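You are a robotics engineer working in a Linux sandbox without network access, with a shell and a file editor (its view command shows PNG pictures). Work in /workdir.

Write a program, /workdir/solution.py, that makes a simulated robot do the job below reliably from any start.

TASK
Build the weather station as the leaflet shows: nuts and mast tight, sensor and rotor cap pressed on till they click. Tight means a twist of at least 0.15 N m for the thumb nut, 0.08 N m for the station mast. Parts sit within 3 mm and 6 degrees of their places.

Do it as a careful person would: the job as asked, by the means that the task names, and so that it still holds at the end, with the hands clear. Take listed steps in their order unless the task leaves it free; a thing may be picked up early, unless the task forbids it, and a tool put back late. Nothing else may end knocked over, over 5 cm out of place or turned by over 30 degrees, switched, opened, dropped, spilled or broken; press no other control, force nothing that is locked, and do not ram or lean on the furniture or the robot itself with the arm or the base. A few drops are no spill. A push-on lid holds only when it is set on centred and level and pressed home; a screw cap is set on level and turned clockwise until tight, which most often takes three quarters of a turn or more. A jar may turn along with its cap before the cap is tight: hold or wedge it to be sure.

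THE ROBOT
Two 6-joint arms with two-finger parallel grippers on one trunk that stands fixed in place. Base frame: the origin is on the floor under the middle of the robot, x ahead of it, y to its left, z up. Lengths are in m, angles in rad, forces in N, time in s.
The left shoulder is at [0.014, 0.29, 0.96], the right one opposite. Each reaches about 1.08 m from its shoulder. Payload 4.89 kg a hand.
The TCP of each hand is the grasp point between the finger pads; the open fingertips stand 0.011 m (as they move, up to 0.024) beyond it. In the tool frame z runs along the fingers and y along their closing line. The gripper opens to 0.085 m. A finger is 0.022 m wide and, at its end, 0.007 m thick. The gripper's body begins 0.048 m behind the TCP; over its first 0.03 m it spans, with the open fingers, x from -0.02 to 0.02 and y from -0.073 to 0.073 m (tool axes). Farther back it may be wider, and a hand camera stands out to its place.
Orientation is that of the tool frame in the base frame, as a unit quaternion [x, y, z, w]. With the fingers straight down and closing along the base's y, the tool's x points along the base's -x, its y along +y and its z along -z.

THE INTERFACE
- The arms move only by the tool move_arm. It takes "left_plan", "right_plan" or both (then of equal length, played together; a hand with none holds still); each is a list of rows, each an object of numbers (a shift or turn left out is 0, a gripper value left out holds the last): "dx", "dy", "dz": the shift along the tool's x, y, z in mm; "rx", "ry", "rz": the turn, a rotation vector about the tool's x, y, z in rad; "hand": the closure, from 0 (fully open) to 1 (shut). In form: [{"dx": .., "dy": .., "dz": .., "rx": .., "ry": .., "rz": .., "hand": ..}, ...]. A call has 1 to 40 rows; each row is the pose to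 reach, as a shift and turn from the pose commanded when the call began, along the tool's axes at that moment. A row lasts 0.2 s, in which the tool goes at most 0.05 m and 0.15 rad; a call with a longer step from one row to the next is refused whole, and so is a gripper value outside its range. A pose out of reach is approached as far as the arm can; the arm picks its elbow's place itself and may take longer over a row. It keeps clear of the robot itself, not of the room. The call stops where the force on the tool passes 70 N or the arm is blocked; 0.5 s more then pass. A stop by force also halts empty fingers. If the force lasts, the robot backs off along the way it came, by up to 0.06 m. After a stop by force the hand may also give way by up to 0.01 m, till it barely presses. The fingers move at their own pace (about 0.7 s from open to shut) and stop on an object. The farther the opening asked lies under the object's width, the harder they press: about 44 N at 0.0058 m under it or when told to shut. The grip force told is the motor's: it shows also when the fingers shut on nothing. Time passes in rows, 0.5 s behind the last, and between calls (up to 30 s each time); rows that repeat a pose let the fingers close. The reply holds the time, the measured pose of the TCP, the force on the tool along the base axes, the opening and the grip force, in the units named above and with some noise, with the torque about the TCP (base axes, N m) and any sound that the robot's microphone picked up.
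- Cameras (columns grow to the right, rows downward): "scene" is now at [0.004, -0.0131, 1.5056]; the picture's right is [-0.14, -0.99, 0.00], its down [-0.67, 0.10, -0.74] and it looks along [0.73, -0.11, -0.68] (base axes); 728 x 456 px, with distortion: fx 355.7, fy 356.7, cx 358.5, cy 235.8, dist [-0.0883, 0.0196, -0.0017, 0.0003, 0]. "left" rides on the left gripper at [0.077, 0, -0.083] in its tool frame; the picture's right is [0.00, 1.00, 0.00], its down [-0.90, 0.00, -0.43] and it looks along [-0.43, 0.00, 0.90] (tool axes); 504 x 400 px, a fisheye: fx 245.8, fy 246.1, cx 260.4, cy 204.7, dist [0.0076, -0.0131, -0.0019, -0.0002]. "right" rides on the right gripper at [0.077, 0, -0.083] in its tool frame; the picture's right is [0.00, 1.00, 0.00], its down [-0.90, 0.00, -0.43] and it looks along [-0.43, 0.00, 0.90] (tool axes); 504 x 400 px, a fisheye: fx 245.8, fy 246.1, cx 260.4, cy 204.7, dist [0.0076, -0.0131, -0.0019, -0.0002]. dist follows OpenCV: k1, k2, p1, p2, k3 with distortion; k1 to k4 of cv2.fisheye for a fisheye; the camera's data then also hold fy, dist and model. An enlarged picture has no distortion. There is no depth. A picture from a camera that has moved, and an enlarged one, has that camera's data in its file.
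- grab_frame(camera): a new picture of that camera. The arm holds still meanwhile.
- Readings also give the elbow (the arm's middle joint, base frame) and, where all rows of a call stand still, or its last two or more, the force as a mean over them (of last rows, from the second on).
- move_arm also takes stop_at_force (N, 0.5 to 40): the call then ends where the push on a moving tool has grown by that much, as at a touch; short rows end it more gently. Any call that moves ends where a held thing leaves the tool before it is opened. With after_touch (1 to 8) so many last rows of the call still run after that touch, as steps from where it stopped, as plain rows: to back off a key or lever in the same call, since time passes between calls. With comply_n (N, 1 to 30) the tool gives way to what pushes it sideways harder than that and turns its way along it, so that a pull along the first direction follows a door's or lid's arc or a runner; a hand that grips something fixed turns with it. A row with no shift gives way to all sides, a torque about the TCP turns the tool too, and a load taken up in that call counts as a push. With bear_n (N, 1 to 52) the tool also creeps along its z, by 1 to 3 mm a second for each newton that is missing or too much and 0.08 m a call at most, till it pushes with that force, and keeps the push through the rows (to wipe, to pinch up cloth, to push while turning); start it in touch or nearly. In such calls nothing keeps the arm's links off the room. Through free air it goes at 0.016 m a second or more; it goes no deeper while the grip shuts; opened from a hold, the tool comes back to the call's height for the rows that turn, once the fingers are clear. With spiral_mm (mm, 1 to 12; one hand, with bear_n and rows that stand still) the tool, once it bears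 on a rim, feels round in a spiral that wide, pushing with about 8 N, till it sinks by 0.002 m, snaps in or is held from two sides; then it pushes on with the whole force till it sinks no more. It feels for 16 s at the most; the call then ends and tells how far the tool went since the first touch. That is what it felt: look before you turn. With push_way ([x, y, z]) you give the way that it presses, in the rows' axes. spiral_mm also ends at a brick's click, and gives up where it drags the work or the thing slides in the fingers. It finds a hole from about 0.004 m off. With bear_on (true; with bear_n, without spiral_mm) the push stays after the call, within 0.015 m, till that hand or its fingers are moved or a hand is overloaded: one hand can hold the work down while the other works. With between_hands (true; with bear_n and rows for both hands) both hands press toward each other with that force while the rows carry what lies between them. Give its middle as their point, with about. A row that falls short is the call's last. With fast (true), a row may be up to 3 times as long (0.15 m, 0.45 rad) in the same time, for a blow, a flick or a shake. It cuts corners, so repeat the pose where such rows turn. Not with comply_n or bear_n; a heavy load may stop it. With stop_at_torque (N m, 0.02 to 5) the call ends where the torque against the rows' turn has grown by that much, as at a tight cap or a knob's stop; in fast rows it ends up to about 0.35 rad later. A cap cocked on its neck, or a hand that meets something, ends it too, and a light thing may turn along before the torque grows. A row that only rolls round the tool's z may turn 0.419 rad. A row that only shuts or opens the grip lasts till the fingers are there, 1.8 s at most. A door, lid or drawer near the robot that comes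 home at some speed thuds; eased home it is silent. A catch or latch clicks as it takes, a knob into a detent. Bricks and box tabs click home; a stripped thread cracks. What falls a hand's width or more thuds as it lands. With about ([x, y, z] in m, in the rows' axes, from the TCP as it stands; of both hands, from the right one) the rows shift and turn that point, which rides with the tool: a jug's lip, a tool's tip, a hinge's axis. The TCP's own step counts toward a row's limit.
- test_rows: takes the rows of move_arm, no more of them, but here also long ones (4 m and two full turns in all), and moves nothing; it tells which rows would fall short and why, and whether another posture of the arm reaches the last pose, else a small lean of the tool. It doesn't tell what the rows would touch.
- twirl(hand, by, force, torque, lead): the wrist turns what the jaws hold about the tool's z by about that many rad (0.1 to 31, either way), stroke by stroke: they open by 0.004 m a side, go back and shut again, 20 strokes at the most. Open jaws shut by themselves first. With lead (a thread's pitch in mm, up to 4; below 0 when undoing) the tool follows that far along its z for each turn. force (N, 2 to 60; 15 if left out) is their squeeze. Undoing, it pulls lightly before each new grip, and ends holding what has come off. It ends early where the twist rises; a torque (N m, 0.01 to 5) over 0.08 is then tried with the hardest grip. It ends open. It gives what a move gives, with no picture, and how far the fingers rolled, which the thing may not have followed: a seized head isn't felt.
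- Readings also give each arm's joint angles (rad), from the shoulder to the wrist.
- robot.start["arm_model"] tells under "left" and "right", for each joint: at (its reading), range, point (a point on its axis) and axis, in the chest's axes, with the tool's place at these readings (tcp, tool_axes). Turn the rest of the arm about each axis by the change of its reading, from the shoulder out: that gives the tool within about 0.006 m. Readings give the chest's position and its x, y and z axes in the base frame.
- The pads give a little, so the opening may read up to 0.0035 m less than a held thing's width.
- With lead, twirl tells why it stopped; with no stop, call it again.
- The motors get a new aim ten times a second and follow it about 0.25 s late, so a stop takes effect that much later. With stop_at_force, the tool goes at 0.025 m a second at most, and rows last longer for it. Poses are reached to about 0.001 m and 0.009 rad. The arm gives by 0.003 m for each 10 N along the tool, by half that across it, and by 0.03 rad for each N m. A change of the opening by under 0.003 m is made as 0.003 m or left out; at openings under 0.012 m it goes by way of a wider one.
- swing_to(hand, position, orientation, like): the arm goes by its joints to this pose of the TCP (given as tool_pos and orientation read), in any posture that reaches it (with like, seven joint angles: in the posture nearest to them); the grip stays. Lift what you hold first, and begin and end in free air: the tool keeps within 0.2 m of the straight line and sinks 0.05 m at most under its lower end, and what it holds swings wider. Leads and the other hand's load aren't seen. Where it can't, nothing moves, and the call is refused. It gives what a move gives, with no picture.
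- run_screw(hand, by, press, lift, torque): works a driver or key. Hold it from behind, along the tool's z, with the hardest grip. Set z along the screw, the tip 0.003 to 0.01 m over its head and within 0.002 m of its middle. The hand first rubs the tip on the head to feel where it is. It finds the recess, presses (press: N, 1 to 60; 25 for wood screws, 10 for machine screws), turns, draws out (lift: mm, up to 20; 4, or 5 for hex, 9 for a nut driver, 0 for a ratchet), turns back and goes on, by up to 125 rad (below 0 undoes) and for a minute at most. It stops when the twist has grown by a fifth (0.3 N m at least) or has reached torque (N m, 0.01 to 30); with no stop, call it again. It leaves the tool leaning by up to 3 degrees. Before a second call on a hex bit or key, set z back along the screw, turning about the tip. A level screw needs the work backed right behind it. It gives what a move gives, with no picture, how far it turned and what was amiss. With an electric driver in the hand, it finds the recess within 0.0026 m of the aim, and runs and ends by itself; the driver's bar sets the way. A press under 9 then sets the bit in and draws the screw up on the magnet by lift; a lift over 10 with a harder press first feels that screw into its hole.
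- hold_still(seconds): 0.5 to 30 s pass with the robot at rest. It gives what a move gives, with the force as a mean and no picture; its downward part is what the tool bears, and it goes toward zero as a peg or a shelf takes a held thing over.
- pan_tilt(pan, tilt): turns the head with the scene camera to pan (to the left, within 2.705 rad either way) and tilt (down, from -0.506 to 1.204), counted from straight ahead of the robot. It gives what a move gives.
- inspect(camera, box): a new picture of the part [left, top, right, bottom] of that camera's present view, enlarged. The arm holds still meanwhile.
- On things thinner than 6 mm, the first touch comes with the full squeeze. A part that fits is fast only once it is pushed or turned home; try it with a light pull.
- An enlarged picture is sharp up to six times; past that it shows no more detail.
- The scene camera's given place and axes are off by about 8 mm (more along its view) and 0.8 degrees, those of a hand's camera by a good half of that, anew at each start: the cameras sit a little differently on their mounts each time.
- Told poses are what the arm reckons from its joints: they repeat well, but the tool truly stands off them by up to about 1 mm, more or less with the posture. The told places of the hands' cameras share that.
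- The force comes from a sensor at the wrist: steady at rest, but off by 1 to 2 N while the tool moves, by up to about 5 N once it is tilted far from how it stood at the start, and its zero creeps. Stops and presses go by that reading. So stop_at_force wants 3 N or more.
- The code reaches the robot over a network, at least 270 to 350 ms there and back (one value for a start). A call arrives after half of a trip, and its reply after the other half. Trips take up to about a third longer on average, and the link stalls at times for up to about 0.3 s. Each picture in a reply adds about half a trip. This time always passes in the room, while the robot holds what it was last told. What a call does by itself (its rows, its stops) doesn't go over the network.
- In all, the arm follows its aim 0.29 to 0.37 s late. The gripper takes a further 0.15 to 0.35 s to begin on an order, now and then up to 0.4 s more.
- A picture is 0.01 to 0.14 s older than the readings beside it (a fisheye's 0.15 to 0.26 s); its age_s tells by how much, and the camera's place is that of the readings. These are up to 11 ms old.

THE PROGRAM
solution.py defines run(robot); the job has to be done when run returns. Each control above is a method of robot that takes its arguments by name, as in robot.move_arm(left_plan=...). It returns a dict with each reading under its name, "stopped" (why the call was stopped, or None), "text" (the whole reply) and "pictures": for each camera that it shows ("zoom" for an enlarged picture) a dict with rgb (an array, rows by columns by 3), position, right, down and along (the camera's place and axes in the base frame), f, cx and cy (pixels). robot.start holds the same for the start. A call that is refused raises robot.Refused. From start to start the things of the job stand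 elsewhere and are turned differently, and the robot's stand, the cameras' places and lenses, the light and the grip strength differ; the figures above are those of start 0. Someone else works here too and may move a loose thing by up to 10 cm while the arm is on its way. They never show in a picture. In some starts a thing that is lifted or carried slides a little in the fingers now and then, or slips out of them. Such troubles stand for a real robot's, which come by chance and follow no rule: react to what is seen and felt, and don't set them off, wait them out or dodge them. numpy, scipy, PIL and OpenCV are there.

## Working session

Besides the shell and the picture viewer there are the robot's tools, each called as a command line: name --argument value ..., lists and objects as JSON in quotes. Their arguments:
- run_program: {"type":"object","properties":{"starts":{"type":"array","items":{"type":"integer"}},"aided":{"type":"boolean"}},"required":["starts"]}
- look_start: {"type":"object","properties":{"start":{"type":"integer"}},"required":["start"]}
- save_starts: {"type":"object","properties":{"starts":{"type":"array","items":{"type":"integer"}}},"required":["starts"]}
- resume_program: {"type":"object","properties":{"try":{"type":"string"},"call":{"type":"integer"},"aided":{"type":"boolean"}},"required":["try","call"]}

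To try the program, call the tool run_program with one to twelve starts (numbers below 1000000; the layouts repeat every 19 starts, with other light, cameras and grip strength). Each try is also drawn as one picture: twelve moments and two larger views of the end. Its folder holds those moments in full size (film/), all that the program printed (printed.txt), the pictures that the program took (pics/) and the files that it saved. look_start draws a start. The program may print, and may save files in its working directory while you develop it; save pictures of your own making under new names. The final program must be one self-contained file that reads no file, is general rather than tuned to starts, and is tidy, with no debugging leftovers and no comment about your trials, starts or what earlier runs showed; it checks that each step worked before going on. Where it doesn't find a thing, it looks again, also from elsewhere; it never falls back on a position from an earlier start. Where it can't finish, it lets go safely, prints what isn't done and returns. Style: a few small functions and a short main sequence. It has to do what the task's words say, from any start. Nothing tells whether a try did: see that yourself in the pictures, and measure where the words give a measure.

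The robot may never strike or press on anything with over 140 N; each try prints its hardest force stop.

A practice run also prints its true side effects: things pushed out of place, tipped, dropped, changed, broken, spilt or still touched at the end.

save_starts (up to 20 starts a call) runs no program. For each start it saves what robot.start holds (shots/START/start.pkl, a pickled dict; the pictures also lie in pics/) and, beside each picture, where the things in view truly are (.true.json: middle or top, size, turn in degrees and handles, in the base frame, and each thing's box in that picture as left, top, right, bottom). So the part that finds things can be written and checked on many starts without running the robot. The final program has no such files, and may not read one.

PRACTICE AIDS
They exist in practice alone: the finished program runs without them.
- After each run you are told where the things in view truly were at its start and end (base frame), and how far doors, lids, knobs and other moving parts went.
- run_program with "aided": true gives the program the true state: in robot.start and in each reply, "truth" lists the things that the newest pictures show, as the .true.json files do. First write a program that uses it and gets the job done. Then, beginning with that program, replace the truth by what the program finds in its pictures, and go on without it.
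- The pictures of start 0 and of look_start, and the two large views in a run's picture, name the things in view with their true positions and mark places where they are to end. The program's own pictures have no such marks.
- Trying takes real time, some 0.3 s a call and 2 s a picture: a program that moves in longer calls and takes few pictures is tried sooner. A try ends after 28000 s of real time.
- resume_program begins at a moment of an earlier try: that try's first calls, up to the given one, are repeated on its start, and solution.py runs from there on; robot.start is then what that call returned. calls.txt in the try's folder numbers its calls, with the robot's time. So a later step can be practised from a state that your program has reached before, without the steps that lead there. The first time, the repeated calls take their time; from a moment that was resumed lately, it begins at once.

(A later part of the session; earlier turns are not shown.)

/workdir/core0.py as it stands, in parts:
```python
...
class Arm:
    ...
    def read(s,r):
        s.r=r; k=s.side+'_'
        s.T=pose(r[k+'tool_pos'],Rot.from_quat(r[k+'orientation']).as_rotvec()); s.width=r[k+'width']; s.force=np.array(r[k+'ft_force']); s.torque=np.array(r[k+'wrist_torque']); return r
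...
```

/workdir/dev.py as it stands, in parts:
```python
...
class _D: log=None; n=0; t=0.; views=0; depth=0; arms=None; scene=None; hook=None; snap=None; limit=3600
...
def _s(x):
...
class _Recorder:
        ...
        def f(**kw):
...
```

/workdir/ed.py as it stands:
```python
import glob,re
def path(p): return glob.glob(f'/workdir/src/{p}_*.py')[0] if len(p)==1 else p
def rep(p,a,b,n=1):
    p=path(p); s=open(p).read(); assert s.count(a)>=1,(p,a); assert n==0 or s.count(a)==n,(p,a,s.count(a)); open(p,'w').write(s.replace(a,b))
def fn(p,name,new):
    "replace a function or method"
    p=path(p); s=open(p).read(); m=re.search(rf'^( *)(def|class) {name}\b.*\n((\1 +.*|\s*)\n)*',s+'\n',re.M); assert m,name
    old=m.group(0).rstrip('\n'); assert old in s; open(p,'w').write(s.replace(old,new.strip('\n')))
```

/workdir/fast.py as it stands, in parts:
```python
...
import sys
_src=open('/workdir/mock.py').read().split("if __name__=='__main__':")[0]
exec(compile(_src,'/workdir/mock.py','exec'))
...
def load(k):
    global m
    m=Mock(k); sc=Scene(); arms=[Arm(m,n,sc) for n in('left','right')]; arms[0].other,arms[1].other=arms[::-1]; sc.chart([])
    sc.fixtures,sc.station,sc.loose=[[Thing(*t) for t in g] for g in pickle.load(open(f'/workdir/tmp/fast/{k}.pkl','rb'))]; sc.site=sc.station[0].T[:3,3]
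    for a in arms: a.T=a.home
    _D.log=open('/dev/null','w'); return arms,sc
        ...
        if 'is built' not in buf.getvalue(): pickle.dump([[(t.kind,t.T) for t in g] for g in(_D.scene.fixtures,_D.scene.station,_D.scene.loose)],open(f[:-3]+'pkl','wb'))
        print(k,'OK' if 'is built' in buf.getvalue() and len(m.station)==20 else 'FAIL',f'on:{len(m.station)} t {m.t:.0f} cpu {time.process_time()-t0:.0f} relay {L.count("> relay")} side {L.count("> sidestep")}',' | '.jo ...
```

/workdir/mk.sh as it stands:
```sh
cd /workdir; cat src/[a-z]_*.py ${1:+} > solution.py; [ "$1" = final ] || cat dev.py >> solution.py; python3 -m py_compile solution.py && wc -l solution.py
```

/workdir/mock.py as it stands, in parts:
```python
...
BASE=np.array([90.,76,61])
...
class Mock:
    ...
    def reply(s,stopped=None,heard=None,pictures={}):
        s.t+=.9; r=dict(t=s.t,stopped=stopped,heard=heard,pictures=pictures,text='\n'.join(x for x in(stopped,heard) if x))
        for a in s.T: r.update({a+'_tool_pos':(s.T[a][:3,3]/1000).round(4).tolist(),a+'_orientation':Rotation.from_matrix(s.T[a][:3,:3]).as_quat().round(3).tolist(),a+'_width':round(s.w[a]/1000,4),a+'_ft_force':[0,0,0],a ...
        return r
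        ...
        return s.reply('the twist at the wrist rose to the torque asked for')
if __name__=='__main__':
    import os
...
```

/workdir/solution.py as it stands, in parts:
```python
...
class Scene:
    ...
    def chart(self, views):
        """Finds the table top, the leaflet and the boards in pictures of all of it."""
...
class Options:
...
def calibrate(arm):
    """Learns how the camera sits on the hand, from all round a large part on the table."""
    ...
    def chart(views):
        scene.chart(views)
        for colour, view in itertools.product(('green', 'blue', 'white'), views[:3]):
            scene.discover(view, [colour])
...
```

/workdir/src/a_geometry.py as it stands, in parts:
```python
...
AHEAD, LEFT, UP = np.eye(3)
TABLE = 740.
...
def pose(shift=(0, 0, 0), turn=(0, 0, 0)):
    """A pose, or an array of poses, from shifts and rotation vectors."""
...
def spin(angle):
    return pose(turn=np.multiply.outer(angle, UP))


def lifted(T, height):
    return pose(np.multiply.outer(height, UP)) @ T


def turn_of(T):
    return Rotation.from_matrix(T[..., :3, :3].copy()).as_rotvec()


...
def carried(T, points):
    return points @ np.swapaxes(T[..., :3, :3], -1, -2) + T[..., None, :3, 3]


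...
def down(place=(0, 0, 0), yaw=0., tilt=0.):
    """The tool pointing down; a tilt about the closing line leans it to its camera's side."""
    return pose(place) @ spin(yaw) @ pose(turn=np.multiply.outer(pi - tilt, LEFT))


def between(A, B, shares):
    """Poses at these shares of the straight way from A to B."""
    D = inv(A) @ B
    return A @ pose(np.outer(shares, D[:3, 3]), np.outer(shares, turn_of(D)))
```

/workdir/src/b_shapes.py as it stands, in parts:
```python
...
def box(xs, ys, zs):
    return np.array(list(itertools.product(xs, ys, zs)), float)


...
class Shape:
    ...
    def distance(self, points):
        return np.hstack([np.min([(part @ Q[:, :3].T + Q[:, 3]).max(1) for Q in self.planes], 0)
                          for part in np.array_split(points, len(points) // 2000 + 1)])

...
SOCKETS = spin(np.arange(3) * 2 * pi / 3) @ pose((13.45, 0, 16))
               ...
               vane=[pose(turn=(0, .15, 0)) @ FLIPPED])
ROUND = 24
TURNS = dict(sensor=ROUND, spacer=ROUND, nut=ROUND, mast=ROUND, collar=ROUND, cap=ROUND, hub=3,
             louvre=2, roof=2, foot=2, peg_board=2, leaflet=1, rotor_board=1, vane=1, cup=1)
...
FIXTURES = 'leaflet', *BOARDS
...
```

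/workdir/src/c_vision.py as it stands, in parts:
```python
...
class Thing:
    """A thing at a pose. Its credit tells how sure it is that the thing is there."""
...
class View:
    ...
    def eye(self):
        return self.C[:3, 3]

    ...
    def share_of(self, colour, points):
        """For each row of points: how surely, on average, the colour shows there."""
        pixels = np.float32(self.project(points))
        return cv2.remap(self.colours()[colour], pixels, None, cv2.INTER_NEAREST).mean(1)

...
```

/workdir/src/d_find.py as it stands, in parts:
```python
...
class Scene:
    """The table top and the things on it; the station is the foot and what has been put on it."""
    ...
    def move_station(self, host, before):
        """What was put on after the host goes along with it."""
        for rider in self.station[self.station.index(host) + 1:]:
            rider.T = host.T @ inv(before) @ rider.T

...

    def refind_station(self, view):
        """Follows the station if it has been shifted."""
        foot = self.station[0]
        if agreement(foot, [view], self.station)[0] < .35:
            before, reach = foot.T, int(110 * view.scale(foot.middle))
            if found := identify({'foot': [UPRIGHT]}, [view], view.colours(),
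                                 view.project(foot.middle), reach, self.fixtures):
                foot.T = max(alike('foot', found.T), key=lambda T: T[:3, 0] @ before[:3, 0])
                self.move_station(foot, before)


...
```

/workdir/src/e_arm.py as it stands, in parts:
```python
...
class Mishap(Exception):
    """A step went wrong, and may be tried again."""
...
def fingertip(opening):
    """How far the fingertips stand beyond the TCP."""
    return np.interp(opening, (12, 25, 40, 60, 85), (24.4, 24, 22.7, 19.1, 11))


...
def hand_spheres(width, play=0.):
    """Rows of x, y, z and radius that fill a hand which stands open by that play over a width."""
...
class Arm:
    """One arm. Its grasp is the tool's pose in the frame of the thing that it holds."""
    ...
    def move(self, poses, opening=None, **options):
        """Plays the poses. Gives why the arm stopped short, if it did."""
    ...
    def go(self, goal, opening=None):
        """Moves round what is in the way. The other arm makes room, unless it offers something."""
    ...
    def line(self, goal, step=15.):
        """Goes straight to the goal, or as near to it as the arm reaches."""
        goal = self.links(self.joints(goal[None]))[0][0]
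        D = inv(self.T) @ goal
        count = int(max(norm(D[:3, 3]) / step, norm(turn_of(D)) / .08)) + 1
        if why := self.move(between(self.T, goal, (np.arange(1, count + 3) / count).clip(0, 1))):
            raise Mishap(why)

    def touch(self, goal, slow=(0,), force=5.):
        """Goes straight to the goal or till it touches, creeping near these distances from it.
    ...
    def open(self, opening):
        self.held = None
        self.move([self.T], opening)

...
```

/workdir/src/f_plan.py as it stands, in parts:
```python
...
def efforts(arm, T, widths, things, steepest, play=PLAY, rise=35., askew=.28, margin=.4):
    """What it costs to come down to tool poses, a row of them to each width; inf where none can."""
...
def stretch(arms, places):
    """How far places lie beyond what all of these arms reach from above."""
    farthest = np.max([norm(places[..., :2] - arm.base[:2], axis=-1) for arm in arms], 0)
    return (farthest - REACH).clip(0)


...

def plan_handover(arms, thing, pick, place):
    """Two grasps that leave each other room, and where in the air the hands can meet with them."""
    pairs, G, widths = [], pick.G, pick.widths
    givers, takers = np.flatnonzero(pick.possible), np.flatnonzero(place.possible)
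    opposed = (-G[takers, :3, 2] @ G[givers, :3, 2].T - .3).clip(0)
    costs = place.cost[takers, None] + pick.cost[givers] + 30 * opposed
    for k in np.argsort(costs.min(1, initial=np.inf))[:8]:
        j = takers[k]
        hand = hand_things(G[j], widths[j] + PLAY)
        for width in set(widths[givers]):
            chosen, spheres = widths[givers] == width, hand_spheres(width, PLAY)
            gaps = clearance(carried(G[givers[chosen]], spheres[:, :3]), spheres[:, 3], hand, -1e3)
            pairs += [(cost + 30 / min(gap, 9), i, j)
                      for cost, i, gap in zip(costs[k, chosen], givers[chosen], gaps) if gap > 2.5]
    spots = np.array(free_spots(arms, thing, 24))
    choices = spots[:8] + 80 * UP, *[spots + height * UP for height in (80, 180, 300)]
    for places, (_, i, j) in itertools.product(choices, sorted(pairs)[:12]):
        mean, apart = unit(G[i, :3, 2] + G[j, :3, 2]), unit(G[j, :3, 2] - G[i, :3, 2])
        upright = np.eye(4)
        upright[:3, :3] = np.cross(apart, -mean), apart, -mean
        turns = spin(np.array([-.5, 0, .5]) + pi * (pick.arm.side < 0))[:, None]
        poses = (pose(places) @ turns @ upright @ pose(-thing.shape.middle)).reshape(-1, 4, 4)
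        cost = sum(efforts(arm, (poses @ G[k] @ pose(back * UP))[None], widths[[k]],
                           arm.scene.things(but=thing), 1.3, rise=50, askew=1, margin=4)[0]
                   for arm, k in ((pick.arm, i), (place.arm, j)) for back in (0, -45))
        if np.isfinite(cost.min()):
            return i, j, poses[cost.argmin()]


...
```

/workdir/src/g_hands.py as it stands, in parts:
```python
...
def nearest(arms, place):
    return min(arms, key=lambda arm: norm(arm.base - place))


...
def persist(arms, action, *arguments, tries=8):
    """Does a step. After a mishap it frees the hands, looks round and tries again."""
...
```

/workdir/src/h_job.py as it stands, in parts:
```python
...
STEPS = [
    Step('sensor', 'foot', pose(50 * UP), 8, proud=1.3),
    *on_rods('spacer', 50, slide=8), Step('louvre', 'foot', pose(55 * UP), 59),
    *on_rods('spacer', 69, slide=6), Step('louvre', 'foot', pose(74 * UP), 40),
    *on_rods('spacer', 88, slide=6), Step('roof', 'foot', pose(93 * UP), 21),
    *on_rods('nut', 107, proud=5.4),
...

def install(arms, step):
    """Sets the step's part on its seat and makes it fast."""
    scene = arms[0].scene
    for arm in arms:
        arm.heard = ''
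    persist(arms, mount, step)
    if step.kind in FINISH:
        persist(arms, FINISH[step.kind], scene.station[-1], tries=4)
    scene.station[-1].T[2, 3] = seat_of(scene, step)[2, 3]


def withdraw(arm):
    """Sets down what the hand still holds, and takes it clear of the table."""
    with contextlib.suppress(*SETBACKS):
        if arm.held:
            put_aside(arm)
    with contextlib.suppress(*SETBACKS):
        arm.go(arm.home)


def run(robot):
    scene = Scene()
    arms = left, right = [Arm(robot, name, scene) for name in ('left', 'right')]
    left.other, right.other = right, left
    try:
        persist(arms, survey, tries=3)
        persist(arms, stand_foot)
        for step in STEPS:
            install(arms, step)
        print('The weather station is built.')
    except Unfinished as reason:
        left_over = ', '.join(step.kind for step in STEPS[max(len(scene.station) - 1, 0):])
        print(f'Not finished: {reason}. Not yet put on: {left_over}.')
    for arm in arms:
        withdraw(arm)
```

View /workdir/tmp/a.png

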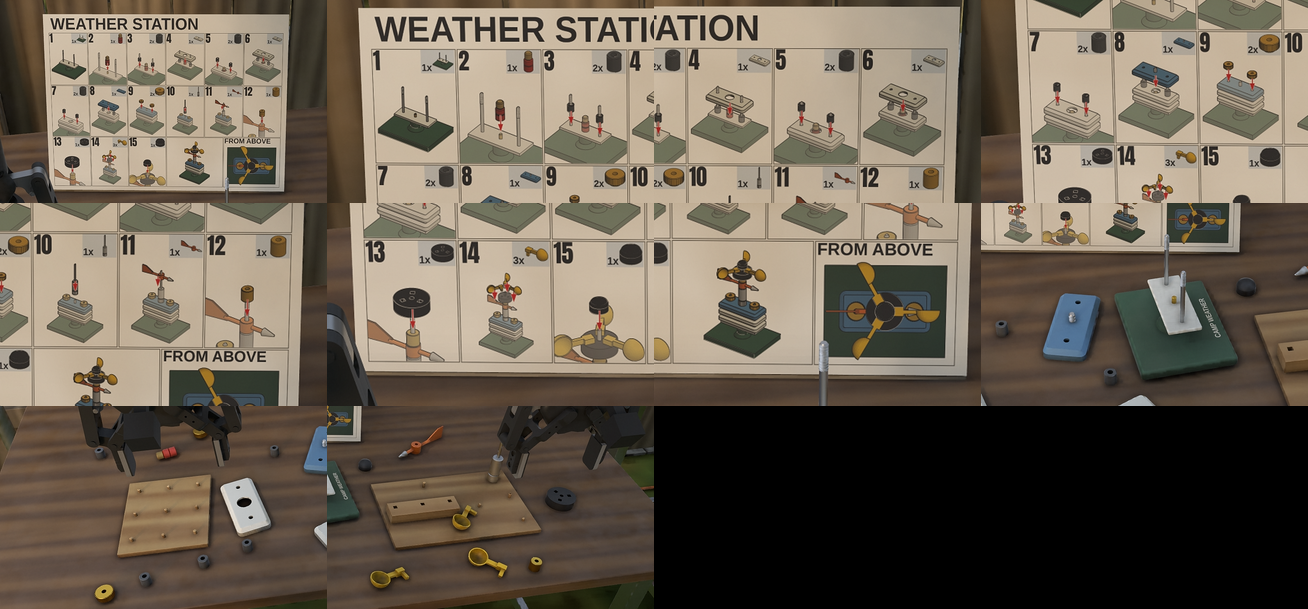

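```bash
cd /workdir
sed -n 1,253p src/c_vision.py | grep -n -A14 -E "def (share_of|settle|colours|project)\b" | cut -c1-130; sed -n 75,100p mock.py | cut -c1-240; cat resume.py | head -30; tail -30 dev.py | cut -c1-200
```

```text
65:    def project(self, points):
66-        C = self.C
67-        local = (points - C[:3, 3]) @ C[:3, :3]
68-        return self.centre + self.f * local[..., :2] / np.maximum(local[..., 2:], 5)
69-
70-    def ray(self, pixel):
71-        return unit(self.C[:3, :3] @ np.r_[(pixel - self.centre) / self.f, 1])
72-
73-    def scale(self, place):
74-        """Pixels to the mm there."""
75-        return self.f / norm(place - self.eye)
76-
77-    def holds(self, pixels, border=4):
78-        return ((pixels >= border) & (pixels < self.size - border)).all(-1)
79-
80:    def colours(self):
81-        """For each colour a picture: 1 where it surely is, -1 where it surely is not."""
82-        log = np.log((self.rgb + 4) / (self.camera.table + 4)).transpose(2, 0, 1)
83-        a, b, light = log[0] - log[1], log[2] - log[1], log[1]
84-        far = np.sqrt([np.min([(a - A) ** 2 + (b - B) ** 2 + .06 * (light - L) ** 2
85-                               for A, B, L in samples], 0) for samples in COLOURS.values()])
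86-        best, second = np.partition(far, 1, axis=0)[:2]
87-        lead = np.clip((np.where(far == best, second, best) - far) / .07, -1, 1)
88-        found = dict(zip(COLOURS, lead))
89-        found['sky'] = np.max([found[c] for c in ('white', 'grey', 'blue')], 0)
90-        found['steel'], found['dim'] = found['white'].clip(-.1), found['grey'].clip(-.3)
91-        found['red'] = np.maximum(found['red'], found['orange'].clip(-1, 0))
92-        found['brass'] = np.maximum(found['yellow'], found['wood']).clip(-.1, .1)
93-        return found
94-
95:    def share_of(self, colour, points):
96-        """For each row of points: how surely, on average, the colour shows there."""
97-        pixels = np.float32(self.project(points))
98-        return cv2.remap(self.colours()[colour], pixels, None, cv2.INTER_NEAREST).mean(1)
99-
100-    @functools.cached_property
101-    def edge_field(self):
102-        """The picture's edges as vectors, each turned by twice its normal's angle."""
103-        slope = cv2.Sobel(self.soft, -1, 1, 0) + 1j * cv2.Sobel(self.soft, -1, 0, 1)
104-        square = (slope ** 2).sum(2) / 16
105-        return np.dstack([square.real, square.imag]) / (abs(square) + .1)[..., None]
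106-
107-    def paint(self, things, corner=(0, 0), size=None):
108-        """A picture of the things: their solids' numbers, counted from 1."""
109-        labels = np.zeros((self.size if size is None else size)[::-1], np.uint8)
--
237:def settle(thing, views, others, *spreads, frame=None):
238-    """Fits the thing from where it is thought to be and from the best of a sweep.
239-
240-    A later, wider spread wins only where it fits clearly better. Gives the share of the thing's
241-    edges that the pictures bear out.
242-    """
243-    frame = pose(thing.middle) if frame is None else frame
244-    before, results = thing.T, []
245-    for rank, spread in enumerate(map(np.array, spreads)):
246-        thing.T = before
247-        for start in (np.zeros(6), sweep(thing, views, others, spread, frame)):
248-            thing.T = before
249-            twist = fit(thing, views, others, spread, frame, start=start)
250-            share = agreement(thing, views, others)[0]
251-            results.append((share - .06 * rank - .003 * norm(twist / spread) ** 2, share, thing.T))
        a=(np.array([[l,t],[r,t],[l,b],[r,b],[(l+r)/2,t],[(l+r)/2,b],[l,(t+b)/2],[r,(t+b)/2]])-(260.4,204.7))/246; th=norm(a,axis=1,keepdims=True); q=unit(a)*np.tan(th)
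        lo,hi=q.min(0),q.max(0); f=504/(hi-lo).max(); size=np.round((hi-lo)*f).astype(int); C=s.T[camera]@MOUNT
        hands=[x for a in s.T for x in hand_things(s.T[a],s.w[a])[:3+(a!=camera)]]
        rgb=render(C@s.E[camera],f,-lo*f,size,s.W+hands,s.rng)
        return dict(text='',pictures=dict(zoom=dict(rgb=rgb,f=f,cx=-lo[0]*f,cy=-lo[1]*f,position=C[:3,3]/1000,right=C[:3,0],down=C[:3,1],along=C[:3,2])))
    def seats(s,t):
        for st in STEPS:
            host=next((x for x in [s.foot]+s.station if x.kind==st.host),None)
            if st.kind==t.kind and host and not any(x is not t and x.kind==t.kind and norm(x.T[:3,3]-(host.T@st.offset)[:3,3])<9 for x in s.station): yield st,host.T@st.offset
    def floor(s,t):
        if t.kind in('spacer','collar') and t.T[2,2]<-.9:
            F=pose(2*t.shape.middle)@FLIPPED; t.T=t.T@F
            for a,h in s.held.items():
                if h and h[0] is t: s.held[a]=t,h[1]@F
        near=[(norm(t.T[:2,3]-S[:2,3]),st,S) for st,S in s.seats(t) if norm(t.T[:2,3]-S[:2,3])<8 and t.T[2,2]>.97]
        if near:
            d,st,S=min(near,key=lambda e:e[2][2,3]); h=t.T[2,3]-S[2,3]
            if h>-4: return (h-st.entry if d>.9 and h>st.entry-2 else h-st.proud),st,S
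        return t.corners[:,2].min()-TABLE,None,None
    def fingers(s,a,w):
        T=s.T[a]; heard=None
        if s.held[a]:
            if w>s.w[a]+1:
                t=s.held[a][0]; s.held[a]=None; s.w[a]=w
                if t not in s.station and not any(h and h[0] is t for h in s.held.values()):
                    d,st,S=s.floor(t); t.T=lifted(t.T,-d)
"python3 resume.py RUN LOOK FIRST LAST [python code]: solution.py goes on from the scene of that look with STEPS[FIRST:LAST]"
import sys,zlib,base64,os
exec(open('/workdir/lib.py').read())
R=Run(sys.argv[1]); n=int(sys.argv[2]); d=R.looks[n]
sc=Scene(); sc.chart([R.view(k) for k in sorted(R.looks)[:3]])
state=dict(groups={g:[(k,T.tolist()) for k,T in d[g]] for g in('fixtures','station','loose')},depths=np.uint8(sc.depths.clip(0,255)).tobytes(),
  cams={s:(c.error.tolist(),c.table.tolist()) for s,c in R.cams.items()},lens={s:{k:R.calls[0][2]['pictures'][s][k] for k in('f','cx','cy')} for s in R.cams})
blob=base64.b64encode(zlib.compress(pickle.dumps(state))).decode()
os.system('./mk.sh')
open('solution.py','a').write(f'''
import zlib,base64
_S=_pickle.loads(zlib.decompress(base64.b64decode("{blob}")))
def _run(robot):
    robot.start['pictures']={{s:dict(l,rgb=np.zeros((400,504,3))) for s,l in _S['lens'].items()}}
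    scene=Scene(); arms=left,right=[Arm(robot,name,scene) for name in('left','right')]; left.other,right.other=right,left
    for g,ts in _S['groups'].items(): setattr(scene,g,[Thing(k,np.array(T)) for k,T in ts])
    for t in scene.loose: t.credit=1
    scene.depths=np.frombuffer(_S['depths'],np.uint8).reshape(260,560)*1.; scene.site=scene.station[0].T[:3,3]
    for a in arms: a.camera.error,a.camera.table=np.array(_S['cams'][a.name][0]),np.float32(_S['cams'][a.name][1])
{open(sys.argv[5]).read() if len(sys.argv)>5 else ''}
    for step in STEPS[{sys.argv[3]}:{sys.argv[4]}]:
        install(arms,step)
''')
class _Recorder:
    def __init__(s,robot,rec):
        s.r,s.start,s.Refused,s.rec=robot,robot.start,robot.Refused,rec
        if rec: _pickle.dump(('start',{},robot.start),rec); rec.flush()
    def __getattr__(s,k):
        def f(**kw):
            try: r=getattr(s.r,k)(**kw)
            except s.Refused as e:
                _say('REFUSED',k,e)
                if s.rec: _pickle.dump((k,kw,str(e)),s.rec); s.rec.flush()
                raise
            _D.n+=1; _D.t=r.get('t',_D.t)
            if _D.t>_D.limit: raise RuntimeError('time limit')
            if s.rec:
                q=dict(r); q['pictures']={c:{**p,'rgb':cv2.imencode('.png',p['rgb'])[1]} for c,p in (r.get('pictures') or {}).items()}
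                _pickle.dump((k,kw,q),s.rec); s.rec.flush()
            extra=[l for l in r.get('text','').split('\n') if l and not l.startswith(('t:','left_','right_','chest','head','left joints','right joints','pictures'))]
            side='left' if 'left_plan' in kw or kw.get('hand')=='left' else 'right'
            opts={a:b for a,b in kw.items() if not a.endswith('plan') and a!='push_way'}
            if k not in('inspect','grab_frame','hold_still') and (extra or opts):
                _say(f'  [{k} {side} {opts}] z={r[side+"_tool_pos"][2]*1000-740:.1f} w={r[side+"_width"]*1000:.1f} F={r[side+"_ft_force"]}',' | '.join(extra).replace("the force on the tool changed by 
            return r
        return f
_run=run
def run(robot,log='log.txt',rec='rec.pkl',snap='snap.pkl'):
    _D.snap=snap and open(snap,'wb'); _D.log=open(log,'w'); _D.n=_D.depth=0
    try: _run(_Recorder(robot,rec and open(rec,'wb')))
    except Exception:
        _say(_tb.format_exc()); print(_tb.format_exc()[-600:])
    _say('END',' '.join(map(_s,_D.scene.station))); print(f'calls {_D.n} t {_D.t:.0f} cpu {_time.process_time():.0f} mem {__import__("resource").getrusage(0).ru_maxrss//1024}')
```

```bash
cd /workdir && cat > tmp/e2.py <<'EOF'
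from ed import *
rep('d','''    def refind_station(self, view):''','''    def heading(self, part, view):
        """Finds by how much the vane or the hub is turned from where the leaflet has it."""
        foot, before, (colour, marks) = self.station[0], part.T, POINTERS[part.kind]
        home = pose((before - foot.T)[:3, 3]) @ foot.T
        turns = np.arange(-pi, pi, .01) / TURNS[part.kind]
        turn = turns[view.share_of(colour, carried(home @ spin(turns), marks)).argmax()]
        part.T = home @ spin(turn)
        if part.kind == 'hub':
            self.move_station(part, before)
        return turn

    def refind_station(self, view):''')
rep('b','''ROUND = 24
''','''# The vane's fin and the rotor's cups show how these are turned, and are where they are pushed.
POINTERS = dict(
    vane=('orange', np.vstack([box(range(-76, -32), (-1, 0, 1), [9]),
                               box(range(-76, -60), (-1, 0, 1), [26])])),
    hub=('yellow', carried(SOCKETS, box(range(27), (-1.5, 0, 1.5), [8])).reshape(-1, 3)))
LEVERS = dict(vane=((-70, 1.1, 17), (-70, -1.1, 17)), cup=((43, -14.3, 0), (43, 1.7, 0)))
ROUND = 24
''')
rep('f','''def plan_handover(''','''def plan_turn(arms, kind, turn):
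    """An arm, and its poses on an arc, to turn the vane or a cup about the spindle by a finger."""
    scene, plans = arms[0].scene, []
    x, y, z = LEVERS[kind][int(turn < 0)]
    yaws, leans = box((-pi / 2, pi / 2), np.linspace(-.9, .9, 13), [0]).T[:2]
    tools = (down((x, y - 11 * np.sign(turn * x), z), yaws) @ pose(turn=np.outer(leans, AHEAD))
             @ pose(-fingertip(0) * UP))
    axis = pose(scene.station[-1].T[:3, 3])
    arc = axis @ spin(np.linspace(-.12 * np.sign(turn), turn, 20)) @ inv(axis)
    for arm, part in itertools.product(arms, [t for t in scene.station if t.kind == kind]):
        cost = sum(efforts(arm, (T @ part.T @ tools)[None], np.zeros(1), things, 1, 0, askew=1)[0]
                   for T, things in ((arc[0], scene.things()), (arc[-1], scene.fixtures)))
        plans.append((cost.min(), arm, arc @ part.T @ tools[cost.argmin()]))
    cost, arm, poses = min(plans, key=lambda plan: plan[0])
    if not np.isfinite(cost):
        raise Mishap(f'the {kind} is out of reach')
    return arm, poses


def plan_handover(''')
rep('h','''def withdraw(arm):''','''def line_up(arms):
    """Turns the vane and the rotor, which spin freely, back to where the leaflet has them."""
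    scene = arms[0].scene
    vane, hub = (part for part in scene.station if part.kind in POINTERS)
    for _ in range(10):
        view = nearest(arms, hub.middle).view(vane.T[:3, 3] + 25 * UP, 260, 100)
        turns = dict(vane=scene.heading(vane, view), cup=scene.heading(hub, view))
        if not (astray := [kind for kind, turn in turns.items() if abs(turn) > .07]):
            return
        arm, poses = plan_turn(arms, astray[0], np.clip(-turns[astray[0]], -.6, .6))
        arm.go(lifted(poses[0], 30), 0)
        if arm.touch(poses[0]) < 3:
            arm.move([*poses, poses[-1], *poses[:-6:-1]], stop_at_force=5)
        arm.line(lifted(arm.T, 70))
    raise Mishap('the vane and the rotor do not stay in line')


def withdraw(arm):''')
rep('h','''            install(arms, step)
        print(''','''            install(arms, step)
        persist(arms, line_up, tries=2)
        print(''')
rep('h','''Not yet put on: {left_over}.')''','''Not yet put on: {left_over or "nothing"}.')''')
EOF
python tmp/e2.py && ./mk.sh && sed -n 100,128p mock.py | cut -c1-200; sed -n 1,75p dev.py | grep -n -E "_trace|for .* in" | cut -c1-260
cat > tmp/lu.py <<'EOF'
"line_up test on a built station: python tmp/lu.py FROM TO"
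import sys; A=list(map(int,sys.argv[1:])); _n=__name__; __name__='x'
exec(open('/workdir/mock.py').read().split("if __name__=='__main__':")[0])
_mv=Mock.move_arm
def built(F,tv,th):
    S=[Thing('foot',F)]
    for st in STEPS:
        T=next(t for t in S if t.kind==st.host).T@st.offset
        S.append(Thing(st.kind,T@spin(dict(vane=tv,hub=th).get(st.kind,0))))
    return S
def turn(ts,a):
    ax=pose(m.station[-1].T[:3,3])
    for t in ts: t.T=ax@spin(a)@inv(ax)@t.T
def move_arm(s,stop_at_force=None,**k):
    a='left' if 'left_plan' in k else 'right'; rows=k[a+'_plan']
    if stop_at_force and s.w[a]<1 and any(abs(r['rx'])+abs(r['ry'])+abs(r['rz'])>.02 for r in rows):
        T0=s.T[a]; c=s.station[-1].T[:3,3]; P=T0; sp=hand_spheres(0)
        rotor=[t for t in s.station if t.kind in('hub','cup')]; vane=[t for t in s.station if t.kind=='vane']
        for r in rows:
            T=T0@pose([r[x] for x in('dx','dy','dz')],[r[x] for x in('rx','ry','rz')])
            for Q in between(P,T,np.linspace(.2,1,5)):
                sg=np.sign(turn_of(T@inv(P))[2])
                for g,mv in((vane,vane+rotor),(rotor,rotor)):
                    for _ in range(20):
                        pts=carried(Q,box(np.linspace(-11,11,3),np.linspace(-7,7,8),np.arange(24,-10,-2.)))
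                        if min(t.distance(pts).min() for t in g)<0: turn(mv,sg*.003)
            P=T
        s.T[a]=T; return s.reply()
    return _mv(s,stop_at_force=stop_at_force,**k) if stop_at_force else _mv(s,**k)
Mock.move_arm=move_arm
_D.log=open('/workdir/tmp/lu.txt','w'); _D.snap=None
for k in range(*A):
    m=Mock(k); r=m.rng; m.E={a:np.eye(4) for a in m.T}; sc=Scene(); arms=[Arm(m,n,sc) for n in('left','right')]; arms[0].other,arms[1].other=arms[::-1]
    while True:
        p=np.array([r.uniform(670,790),r.uniform(-150,150),TABLE])
        if stretch(arms,p)==0 and stretch(arms,p+(25,0,0))>0: break
    F=pose(p)@spin(r.uniform(-pi,pi)); tv,th=r.normal(0,.4 if k%4 else 1.5),r.normal(0,.03 if k%3 else .5)
    fx=[t for t in m.W if t.kind in FIXTURES]; m.station=built(F,tv,th); m.W=fx+m.station; m.foot=m.station[0]
    sc.fixtures,sc.station,sc.site=fx,built(F,0,0),p; sc.depths=np.full((260,560),100.)
    for a in arms: a.camera.table=np.float32(BASE); a.T=m.T[a.name]=a.home
    try: line_up(arms); why='ok'
    except Mishap as e: why=e
    y=lambda kind,n: np.degrees((turn_of(inv(F)@next(t for t in m.station if t.kind==kind).T)[2]+pi/n)%(2*pi/n)-pi/n).round(1)
    print(k,why,'yaw',np.degrees(turn_of(F)[2]).round(),'from',np.degrees([tv,th]).round(),'to',y('vane',1),y('hub',3),f't {m.t:.0f}',m.notes[:3],flush=True)
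EOF
(OMP_NUM_THREADS=1 python tmp/lu.py 0 20 > tmp/f0.txt 2>&1 & OMP_NUM_THREADS=1 python tmp/lu.py 20 40 > tmp/f1.txt 2>&1; wait); cat tmp/f0.txt tmp/f1.txt | cut -c1-200
```

```text
2140 solution.py
                    d,st,S=s.floor(t); t.T=lifted(t.T,-d)
                    if st:
                        if t not in s.station: s.station.append(t); s.note('seated',t.kind,'off',norm(t.T[:2,3]-S[:2,3]).round(2),'drop',round(d,1))
                        t.T=min(S@spin(np.arange(0,6.28,.01)) if st.host=='mast' else alike(t.kind,S),key=lambda X:norm(X-t.T)); t.T=lifted(t.T,st.proud)
                    elif abs(d)>3: s.note('DROP',t.kind,round(d,1))
                    if not st and min(abs(R[2,2]-t.T[2,2]) for R in RESTS[t.kind])>.3: s.note('topples',t.kind); t.T=resting(t.kind,RESTS[t.kind][0],1.,np.r_[t.middle[:2],TABLE]).T
            return
        s.t+=abs(w-s.w[a])/120
        if w<s.w[a]:
            tip=fingertip(20); pad=box(np.arange(-11,11.1,1),np.arange(-s.w[a]/2,s.w[a]/2,.25),np.arange(-14,24.1,1.5))
            for t in sorted(s.W,key=lambda t:t.distance(point(T,(0,0,18))[None])[0])[:1]:
                ins=pad[t.distance(carried(T,pad))<0]; ins=ins[ins[:,2]<fingertip(np.ptp(ins[:,1]))] if len(ins) else ins
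                if len(ins) and np.ptp(ins[:,1])>w:
                    mid=(ins[:,1].max()+ins[:,1].min())/2
                    if abs(mid)>1.5: s.note('grip off centre',t.kind,round(mid,1))
                    if t not in s.station: t.T=pose(-mid*T[:3,1])@t.T
                    s.w[a]=np.ptp(ins[:,1])-.3; s.held[a]=t,inv(T)@t.T; return
        s.w[a]=w
    def move_arm(s,left_plan=None,right_plan=None,stop_at_force=None,bear_n=None,spiral_mm=None,push_way=None,stop_at_torque=None):
        a='left' if left_plan else 'right'; rows=left_plan or right_plan; T0=s.T[a]; last=np.eye(4); A=s.arm[a]
        if not 1<=len(rows)<=40: raise s.Refused('rows')
        Ds=[pose([r[k] for k in('dx','dy','dz')],[r[k] for k in('rx','ry','rz')]) for r in rows]
        for D in Ds:
            if norm((inv(last)@D)[:3,3])>50 or norm(turn_of(inv(last)@D))>.15: s.note('STEP TOO LONG',norm((inv(last)@D)[:3,3]),norm(turn_of(inv(last)@D))); raise s.Refused('step too long')
            last=D
        if 'hand' in rows[0]: s.fingers(a,85*(1-rows[0]['hand']))
        if stop_at_torque: s.t+=3; return s.reply('the torque grew')
        if bear_n and push_way and not spiral_mm:
            t=min(s.W,key=lambda t:t.distance(point(T0,(0,0,24))[None])[0]+99*(t.kind in FIXTURES)); s.T[a]=T0@Ds[-1]; t.T=pose((s.T[a]-T0)[:3,3]*(1,1,0)*(1 if t.T[2,2]>.9 else .15))@t.T; s.note('drag
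15:    if isinstance(x,Step): return f'{x.kind}#{[s is x for s in STEPS].index(True)+1}'
26:def _trace(owner,name,enter=True):
42:for _n in 'survey calibrate stand_foot mount look_over bring find examine take relay hand_over set_down put_aside tip_over rake lower press_home screw_nut screw_mast twirl carry_foot survey_round check_grasp'.split():
43:    if _n in globals(): _trace(globals(),_n)
44:for _n in 'is_seated plan_site plan_relay plan_handover plan_rake best_pair'.split():
45:    if _n in globals(): _trace(globals(),_n,False)
46:for _k,_v in FINISH.items(): FINISH[_k]=globals()[_v.__name__]
47:_trace(Arm,'touch',False)
52:    _snap('settle',dict(kind=thing.kind,before=T,after=thing.T,views=[getattr(v,'n',0) for v in views],share=r))
59:        d=['+'+_s(t) for t in self.loose if t not in old]+['-'+_s(t) for t in old if t not in self.loose]
64:for _n in ('discover','forget','locate'): _changes(_n)
70:        _pickle.dump((self.name,self.T,goal,spheres,[(t.kind,t.T) for t in self.obstacles()]),open('noroute.pkl','wb')); raise
75:    L=lambda ts:[(t.kind,t.T) for t in ts]
0 ok yaw -72.0 from [90. -4.] to -0.1 -0.0 t 89 []
1 ok yaw -71.0 from [14.  0.] to -0.0 -0.3 t 60 []
2 ok yaw -55.0 from [4. 1.] to -0.2 -0.1 t 44 []
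3 ok yaw -73.0 from [-12.  -5.] to 0.1 -0.1 t 43 []
4 the vane is out of reach yaw 174.0 from [194.  -3.] to -166.4 -3.3 t 6 []
5 ok yaw 137.0 from [-14.   1.] to 0.1 -0.2 t 32 []
6 the vane is out of reach yaw -142.0 from [-40.  10.] to -39.7 10.2 t 6 []
7 ok yaw 41.0 from [6. 0.] to -0.1 -0.1 t 47 []
8 ok yaw -88.0 from [124.  -1.] to 0.0 -0.2 t 88 []
9 the vane is out of reach yaw 176.0 from [54. -3.] to 53.7 -2.7 t 6 []
10 ok yaw -99.0 from [-26.  -1.] to 0.1 -0.1 t 43 []
11 the vane is out of reach yaw 173.0 from [-35.   1.] to -34.7 0.7 t 6 []
12 ok yaw 61.0 from [-30. -14.] to 0.1 -0.2 t 59 []
13 ok yaw -91.0 from [-5.  2.] to 0.0 -0.1 t 49 []
14 ok yaw -123.0 from [-15.   1.] to 0.2 -0.0 t 28 []
15 ok yaw 12.0 from [38. 18.] to 3.9 -0.2 t 60 []
16 ok yaw 164.0 from [85. -3.] to -0.0 0.0 t 96 []
17 ok yaw -14.0 from [24. -2.] to -0.1 -0.2 t 46 ["HIT {'hand hits cup[-11.0, -7.0, 24.0, 0.0]'}"]
18 ok yaw -135.0 from [  0. -22.] to 0.4 -0.2 t 20 []
19 ok yaw -24.0 from [-23.   1.] to 0.0 -0.1 t 62 []
20 the vane is out of reach yaw -12.0 from [-62.   0.] to -29.7 32.7 t 20 []
21 ok yaw 163.0 from [29. 18.] to -0.1 -0.2 t 31 []
22 ok yaw -102.0 from [-10.  -2.] to 0.2 -0.1 t 45 []
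23 the vane is out of reach yaw 45.0 from [54. -1.] to 18.7 -35.6 t 32 []
24 ok yaw -46.0 from [94.  8.] to -0.1 -0.1 t 85 []
25 ok yaw -127.0 from [28.  2.] to -0.1 -0.2 t 30 []
26 ok yaw 71.0 from [16.  3.] to -0.1 -0.1 t 45 []
27 ok yaw 53.0 from [-4. 12.] to 0.0 -0.1 t 62 []
28 ok yaw 169.0 from [120.   1.] to -0.1 0.2 t 82 []
29 ok yaw 160.0 from [21.  5.] to -0.1 -0.2 t 30 []
30 the vane is out of reach yaw 40.0 from [41. -3.] to 41.4 -2.5 t 6 []
31 the vane is out of reach yaw 49.0 from [-36.  -0.] to -35.7 -0.5 t 7 []
32 ok yaw 59.0 from [52. -3.] to -0.1 -0.1 t 79 []
33 the vane is out of reach yaw 119.0 from [17. -5.] to 17.4 -5.1 t 6 []
34 ok yaw -77.0 from [24.  0.] to -0.1 -0.1 t 34 []
35 ok yaw 29.0 from [15.  2.] to -0.0 -0.1 t 47 []
36 ok yaw -36.0 from [-84. -17.] to 0.1 -0.2 t 111 []
37 ok yaw 75.0 from [-15.  -1.] to 0.1 -0.1 t 60 []
38 ok yaw 8.0 from [-24.  -1.] to 0.1 -0.0 t 46 []
39 ok yaw -118.0 from [-3. 29.] to -2.6 -0.1 t 22 []
```

```bash
cd /workdir && sed -n 38,64p src/c_vision.py && cat > tmp/e3.py <<'EOF'
from ed import *
fn('h','line_up','''
def push_round(arms, kind, turn):
    arm, poses = plan_turn(arms, kind, np.clip(turn, -.6, .6))
    arm.go(lifted(poses[0], 30), 0)
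    if arm.touch(poses[0]) < 3:
        arm.move([*poses, poses[-1], *poses[:-6:-1]], stop_at_force=5)
    arm.line(lifted(arm.T, 70))


def line_up(arms):
    """Brings the freely spinning rotor in line with the vane, and both in line with the foot."""
    scene = arms[0].scene
    vane, hub = (part for part in scene.station if part.kind in POINTERS)
    for _ in range(12):
        view = nearest(arms, hub.middle).view(vane.T[:3, 3] + 25 * UP, 260, 100)
        turns = scene.heading(vane, view), scene.heading(hub, view)
        lag = (turns[0] - turns[1] + pi / 3) % (2 * pi / 3) - pi / 3
        if norm(turns, np.inf) < .07:
            return
        push_round(arms, *(('cup', lag) if abs(lag) > .05 else ('vane', -turns[0])))
    raise Mishap('the vane and the rotor do not stay in line')
''')
EOF
python tmp/e3.py && ./mk.sh && (OMP_NUM_THREADS=1 python tmp/lu.py 0 20 > tmp/f0.txt 2>&1 & OMP_NUM_THREADS=1 python tmp/lu.py 20 40 > tmp/f1.txt 2>&1; wait); cat tmp/f0.txt tmp/f1.txt | cut -c1-200 | grep -v -E "ok .*\[\]$"; cat runs/034_start287/pics/000_left.json
```

```text
    """What is learnt of a hand's camera: how it truly sits, and how it renders the table."""

    def __init__(self):
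        self.error, self.table = np.eye(4), None


class View:
    """A picture. Near things are those that the hands had before the camera when it was taken."""

    def __init__(self, picture, camera, near=()):
        self.camera, self.near, self.told = camera, list(near), np.eye(4)
        self.told[:3] = np.array([picture[k] for k in ('right', 'down', 'along', 'position')]).T
        self.told[:3, 3] *= 1000
        self.f, self.centre = picture['f'], np.array([picture['cx'], picture['cy']])
        self.rgb = cv2.GaussianBlur(picture['rgb'].astype(np.float32), (0, 0), 1)
        self.size, self.soft = np.array(self.rgb.shape[1::-1]), np.sqrt(self.rgb + 8)
        if camera.table is None:
            camera.table = np.median(self.rgb[100:-100, 100:-100], (0, 1))

    @property
    def C(self):
        return self.told @ self.camera.error

    @property
    def eye(self):
        return self.C[:3, 3]

2145 solution.py
{"position": [0.4533, 0.1839, 1.0904], "right": [-0.0023, 1.0, -0.0007], "down": [0.9017, 0.0024, 0.4323], "along": [0.4323, 0.0004, -0.9017], "f": 245.8, "cx": 260.4, "cy": 204.7, "fy": 246.1, "dist": [0.0076, -0.0131, -0.0019, -0.0002], "model": "fisheye", "age_s": 0.246}
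```

```bash
cd /workdir && cat tmp/f0.txt tmp/f1.txt | awk '{printf "%s/%s,%s/%s ",$2,$(NF-4),$(NF-3),$(NF-1)}'; echo; ./mk.sh && python - <<'EOF'
import json
lens={str(s):{n:{k:json.load(open(f'/workdir/runs/034_start{s}/pics/000_{n}.json'))[k] for k in('f','cx','cy')} for n in('left','right')} for s in (287,)}
open('/workdir/solution.py','a').write(f'''
_LENS={lens['287']}
_FOOT=(710,-89,-166)
_heading=Scene.heading
def _h(self,part,view):
    r=_heading(self,part,view); print('heading',part.kind,round(np.degrees(r),1)); return r
Scene.heading=_h
_push=push_round
def push_round(arms,kind,turn):
    print('push',kind,round(np.degrees(turn),1)); _push(arms,kind,turn)
def _built(foot):
    S=[foot]
    for st in STEPS: S.append(Thing(st.kind,next(t for t in S if t.kind==st.host).T@st.offset))
    return S
def _run(robot):
    robot.start['pictures']={{s:dict(l,rgb=np.zeros((400,504,3))) for s,l in _LENS.items()}}
    scene=Scene(); arms=left,right=[Arm(robot,name,scene) for name in('left','right')]; left.other,right.other=right,left
    foot=Thing('foot',pose((_FOOT[0],_FOOT[1],TABLE))@spin(np.radians(_FOOT[2]))); scene.station=_built(foot); scene.site=foot.T[:3,3]
    scene.chart([nearest(arms,p).view(p,560,270) for p in box([850],(200,-150,-500),[TABLE])])
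    scene.station=scene.station[1:]; scene.loose=[foot]
    for a in arms: calibrate(a); print(_s(foot),a.camera.error[:3,3].round(1))
    scene.loose=[]; scene.station=_built(foot)
    vane,hub=(p for p in scene.station if p.kind in POINTERS)
    def see():
        view=nearest(arms,hub.middle).view(vane.T[:3,3]+25*UP,260,100); scene.heading(vane,view); scene.heading(hub,view)
    def attempt(f,*a):
        try: f(*a)
        except Mishap as e: print('mishap',e)
    attempt(line_up,arms); print('--- disturb')
    attempt(push_round,arms,'vane',-.5); see()
    attempt(push_round,arms,'cup',.6); see()
    attempt(push_round,arms,'cup',-.3); see()
    print('--- again'); attempt(line_up,arms)
    for a in arms: withdraw(a)
''')
EOF
tail -3 runs/034_start287/calls.txt
```

```text
ok/-0.1,-0.0/102 ok/-0.0,-0.3/61 ok/-0.2,-0.1/44 ok/0.1,0.1/43 ok/-0.0,0.1/132 ok/0.1,0.2/31 ok/0.0,-0.1/62 ok/-0.1,-0.2/47 ok/0.0,-0.2/89 ok/-0.1,-0.1/49 ok/0.1,0.2/28 ok/0.0,2.1/61 ok/0.1,0.4/45 ok/0.0,-0.1/48 ok/0.0,-0.2/44 ok/-0.1,-0.1/73 ok/-0.0,-0.2/81 ok/-0.1,-0.0/45 ok/0.4,0.3/20 ok/0.0,0.2/50 ok/0.0,-0.5/101 ok/-0.1,-0.6/45 ok/0.2,0.0/59 ok/0.0,-0.2/71 ok/-0.1,0.1/85 ok/-0.1,-0.2/28 ok/-0.1,0.0/29 ok/0.2,0.4/62 ok/-0.1,0.2/82 ok/-0.1,0.1/42 ok/-0.0,0.2/68 ok/-1.2,-1.1/48 ok/-0.1,0.1/63 ok/-0.1,-0.1/60 ok/-0.1,-0.3/60 ok/-0.0,-0.1/46 ok/0.1,-0.2/99 ok/0.1,0.2/60 ok/0.1,-0.0/60 ok/-2.6,-1.8/22 
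2145 solution.py
633 1982.3 s move_arm
634 1983.9 s move_arm
635 1988.3 s move_arm
```

resume_program --try "034_start287" --call 635

```text
start 287: the program ran to its end; ended at 2380 s after 121 calls; force stops 0; side effects: none; picture: runs/035_start287/film.png
truly, at the start (base frame, m): station foot middle [0.709, -0.157, 0.802], turned -166.0 degrees; shield louvre middle [0.736, 0.007, 0.747], turned 72.0 degrees; shield louvre middle [0.953, 0.123, 0.747], turned 101.0 degrees; shield roof middle [0.888, -0.029, 0.753], turned 176.0 degrees; shield spacer middle [0.879, 0.13, 0.747], turned -119.0 degrees; shield spacer middle [0.63, -0.025, 0.748], turned 109.0 degrees; shield spacer middle [0.899, 0.285, 0.748], turned -120.0 degrees; shield spacer middle [0.775, 0.099, 0.748], turned -34.0 degrees; shield spacer middle [0.666, 0.152, 0.748], turned -96.0 degrees; shield spacer middle [0.75, 0.302, 0.748], turned -69.0 degrees; wind vane middle [0.937, -0.253, 0.754], turned 110.0 degrees; spindle collar middle [0.637, -0.459, 0.749], turned 0.0 degrees; rotor hub middle [1.037, -0.241, 0.748], turned -29.0 degrees; wind cup middle [0.71, -0.271, 0.748], turned 58.0 degrees; wind cup middle [0.79, -0.581, 0.747], turned -164.0 degrees; wind cup middle [0.914, -0.555, 0.747], turned -118.0 degrees
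truly, at the end (base frame, m): station foot middle [0.71, -0.089, 0.802], turned -166.0 degrees; shield louvre middle [0.71, -0.09, 0.802], turned 14.0 degrees; shield louvre middle [0.711, -0.089, 0.821], turned -166.0 degrees; shield roof middle [0.71, -0.089, 0.846], turned -166.0 degrees; shield spacer middle [0.674, -0.098, 0.817], turned -83.0 degrees; shield spacer middle [0.747, -0.08, 0.798], turned 159.0 degrees; shield spacer middle [0.674, -0.098, 0.836], turned -130.0 degrees; shield spacer middle [0.674, -0.098, 0.798], turned -54.0 degrees; shield spacer middle [0.747, -0.08, 0.817], turned -94.0 degrees; shield spacer middle [0.747, -0.08, 0.836], turned -84.0 degrees; wind vane middle [0.724, -0.086, 0.913], turned -167.0 degrees; spindle collar middle [0.71, -0.089, 0.926], turned 13.0 degrees; rotor hub middle [0.711, -0.089, 0.943], turned -47.0 degrees; wind cup middle [0.669, -0.094, 0.954], turned -167.0 degrees; wind cup middle [0.736, -0.122, 0.954], turned -47.0 degrees; wind cup middle [0.726, -0.05, 0.954], turned 73.0 degrees
foot(711.8,-89.1,0.1 up1.00) [ 3.3 -8.2 -0.4]
foot(710.8,-89.1,-0.0 up1.00) [-3.2  3.8 -7.7]
heading vane 21.7
heading hub -2.7
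push cup 24.4
heading vane 20.5
heading hub 16.6
push cup 3.9
heading vane 18.8
heading hub 19.8
push vane -18.8
heading vane 1.1
heading hub -4.2
push cup 5.3
heading vane 1.1
heading hub -2.7
--- disturb
push vane -28.6
heading vane -25.9
heading hub -27.0
push cup 34.4
heading vane -4.1
heading hub 3.4
push cup -17.2
heading vane -4.1
heading hub -13.6
--- again
heading vane -3.5
heading hub -12.4
push cup 8.9
heading vane -3.0
heading hub -5.2
push vane 3.0
heading vane 1.1
heading hub -0.6
calls 121 t 2380 cpu 14 mem 191
```

```bash
cd /workdir && sed -n '/^_LENS=/,$p' solution.py > tmp/foot287.py && cat > tmp/e4.py <<'EOF'
from ed import *
rep('b','cup=((43, -14.3, 0), (43, 1.7, 0))','cup=((43, -14.3, -6), (43, 1.7, -6))')
rep('h','arm.move([*poses, poses[-1], *poses[:-6:-1]], stop_at_force=5)','arm.move([*poses, *[poses[-1]] * 3, *poses[:-7:-1]], stop_at_force=5)')
s=open('/workdir/tmp/foot287.py').read()
a=s.index("    attempt(line_up,arms); print('--- disturb')"); b=s.index("    print('--- again')")
s=s[:a]+'''    see()
    for kind,t in (('cup',.4),('cup',.1),('cup',.1),('cup',-.1),('cup',-.4),('cup',.3),('vane',-.5),('vane',.1),('vane',-.1),('vane',-.6),('cup',.5)):
        attempt(push_round,arms,kind,t); see()
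'''+s[b:]
s=s.replace("print('heading',part.kind,round(np.degrees(r),1))","print(part.kind,round(np.degrees(r),1),end=' ' if part.kind=='vane' else '\\n')").replace("print('push',kind,round(np.degrees(turn),1))","print('push',kind,round(np.degrees(turn),1),end=' -> ')")
open('/workdir/tmp/foot287.py','w').write(s)
EOF
python tmp/e4.py && ./mk.sh && cat tmp/foot287.py >> solution.py && python -m py_compile solution.py
```

```text
2145 solution.py
```

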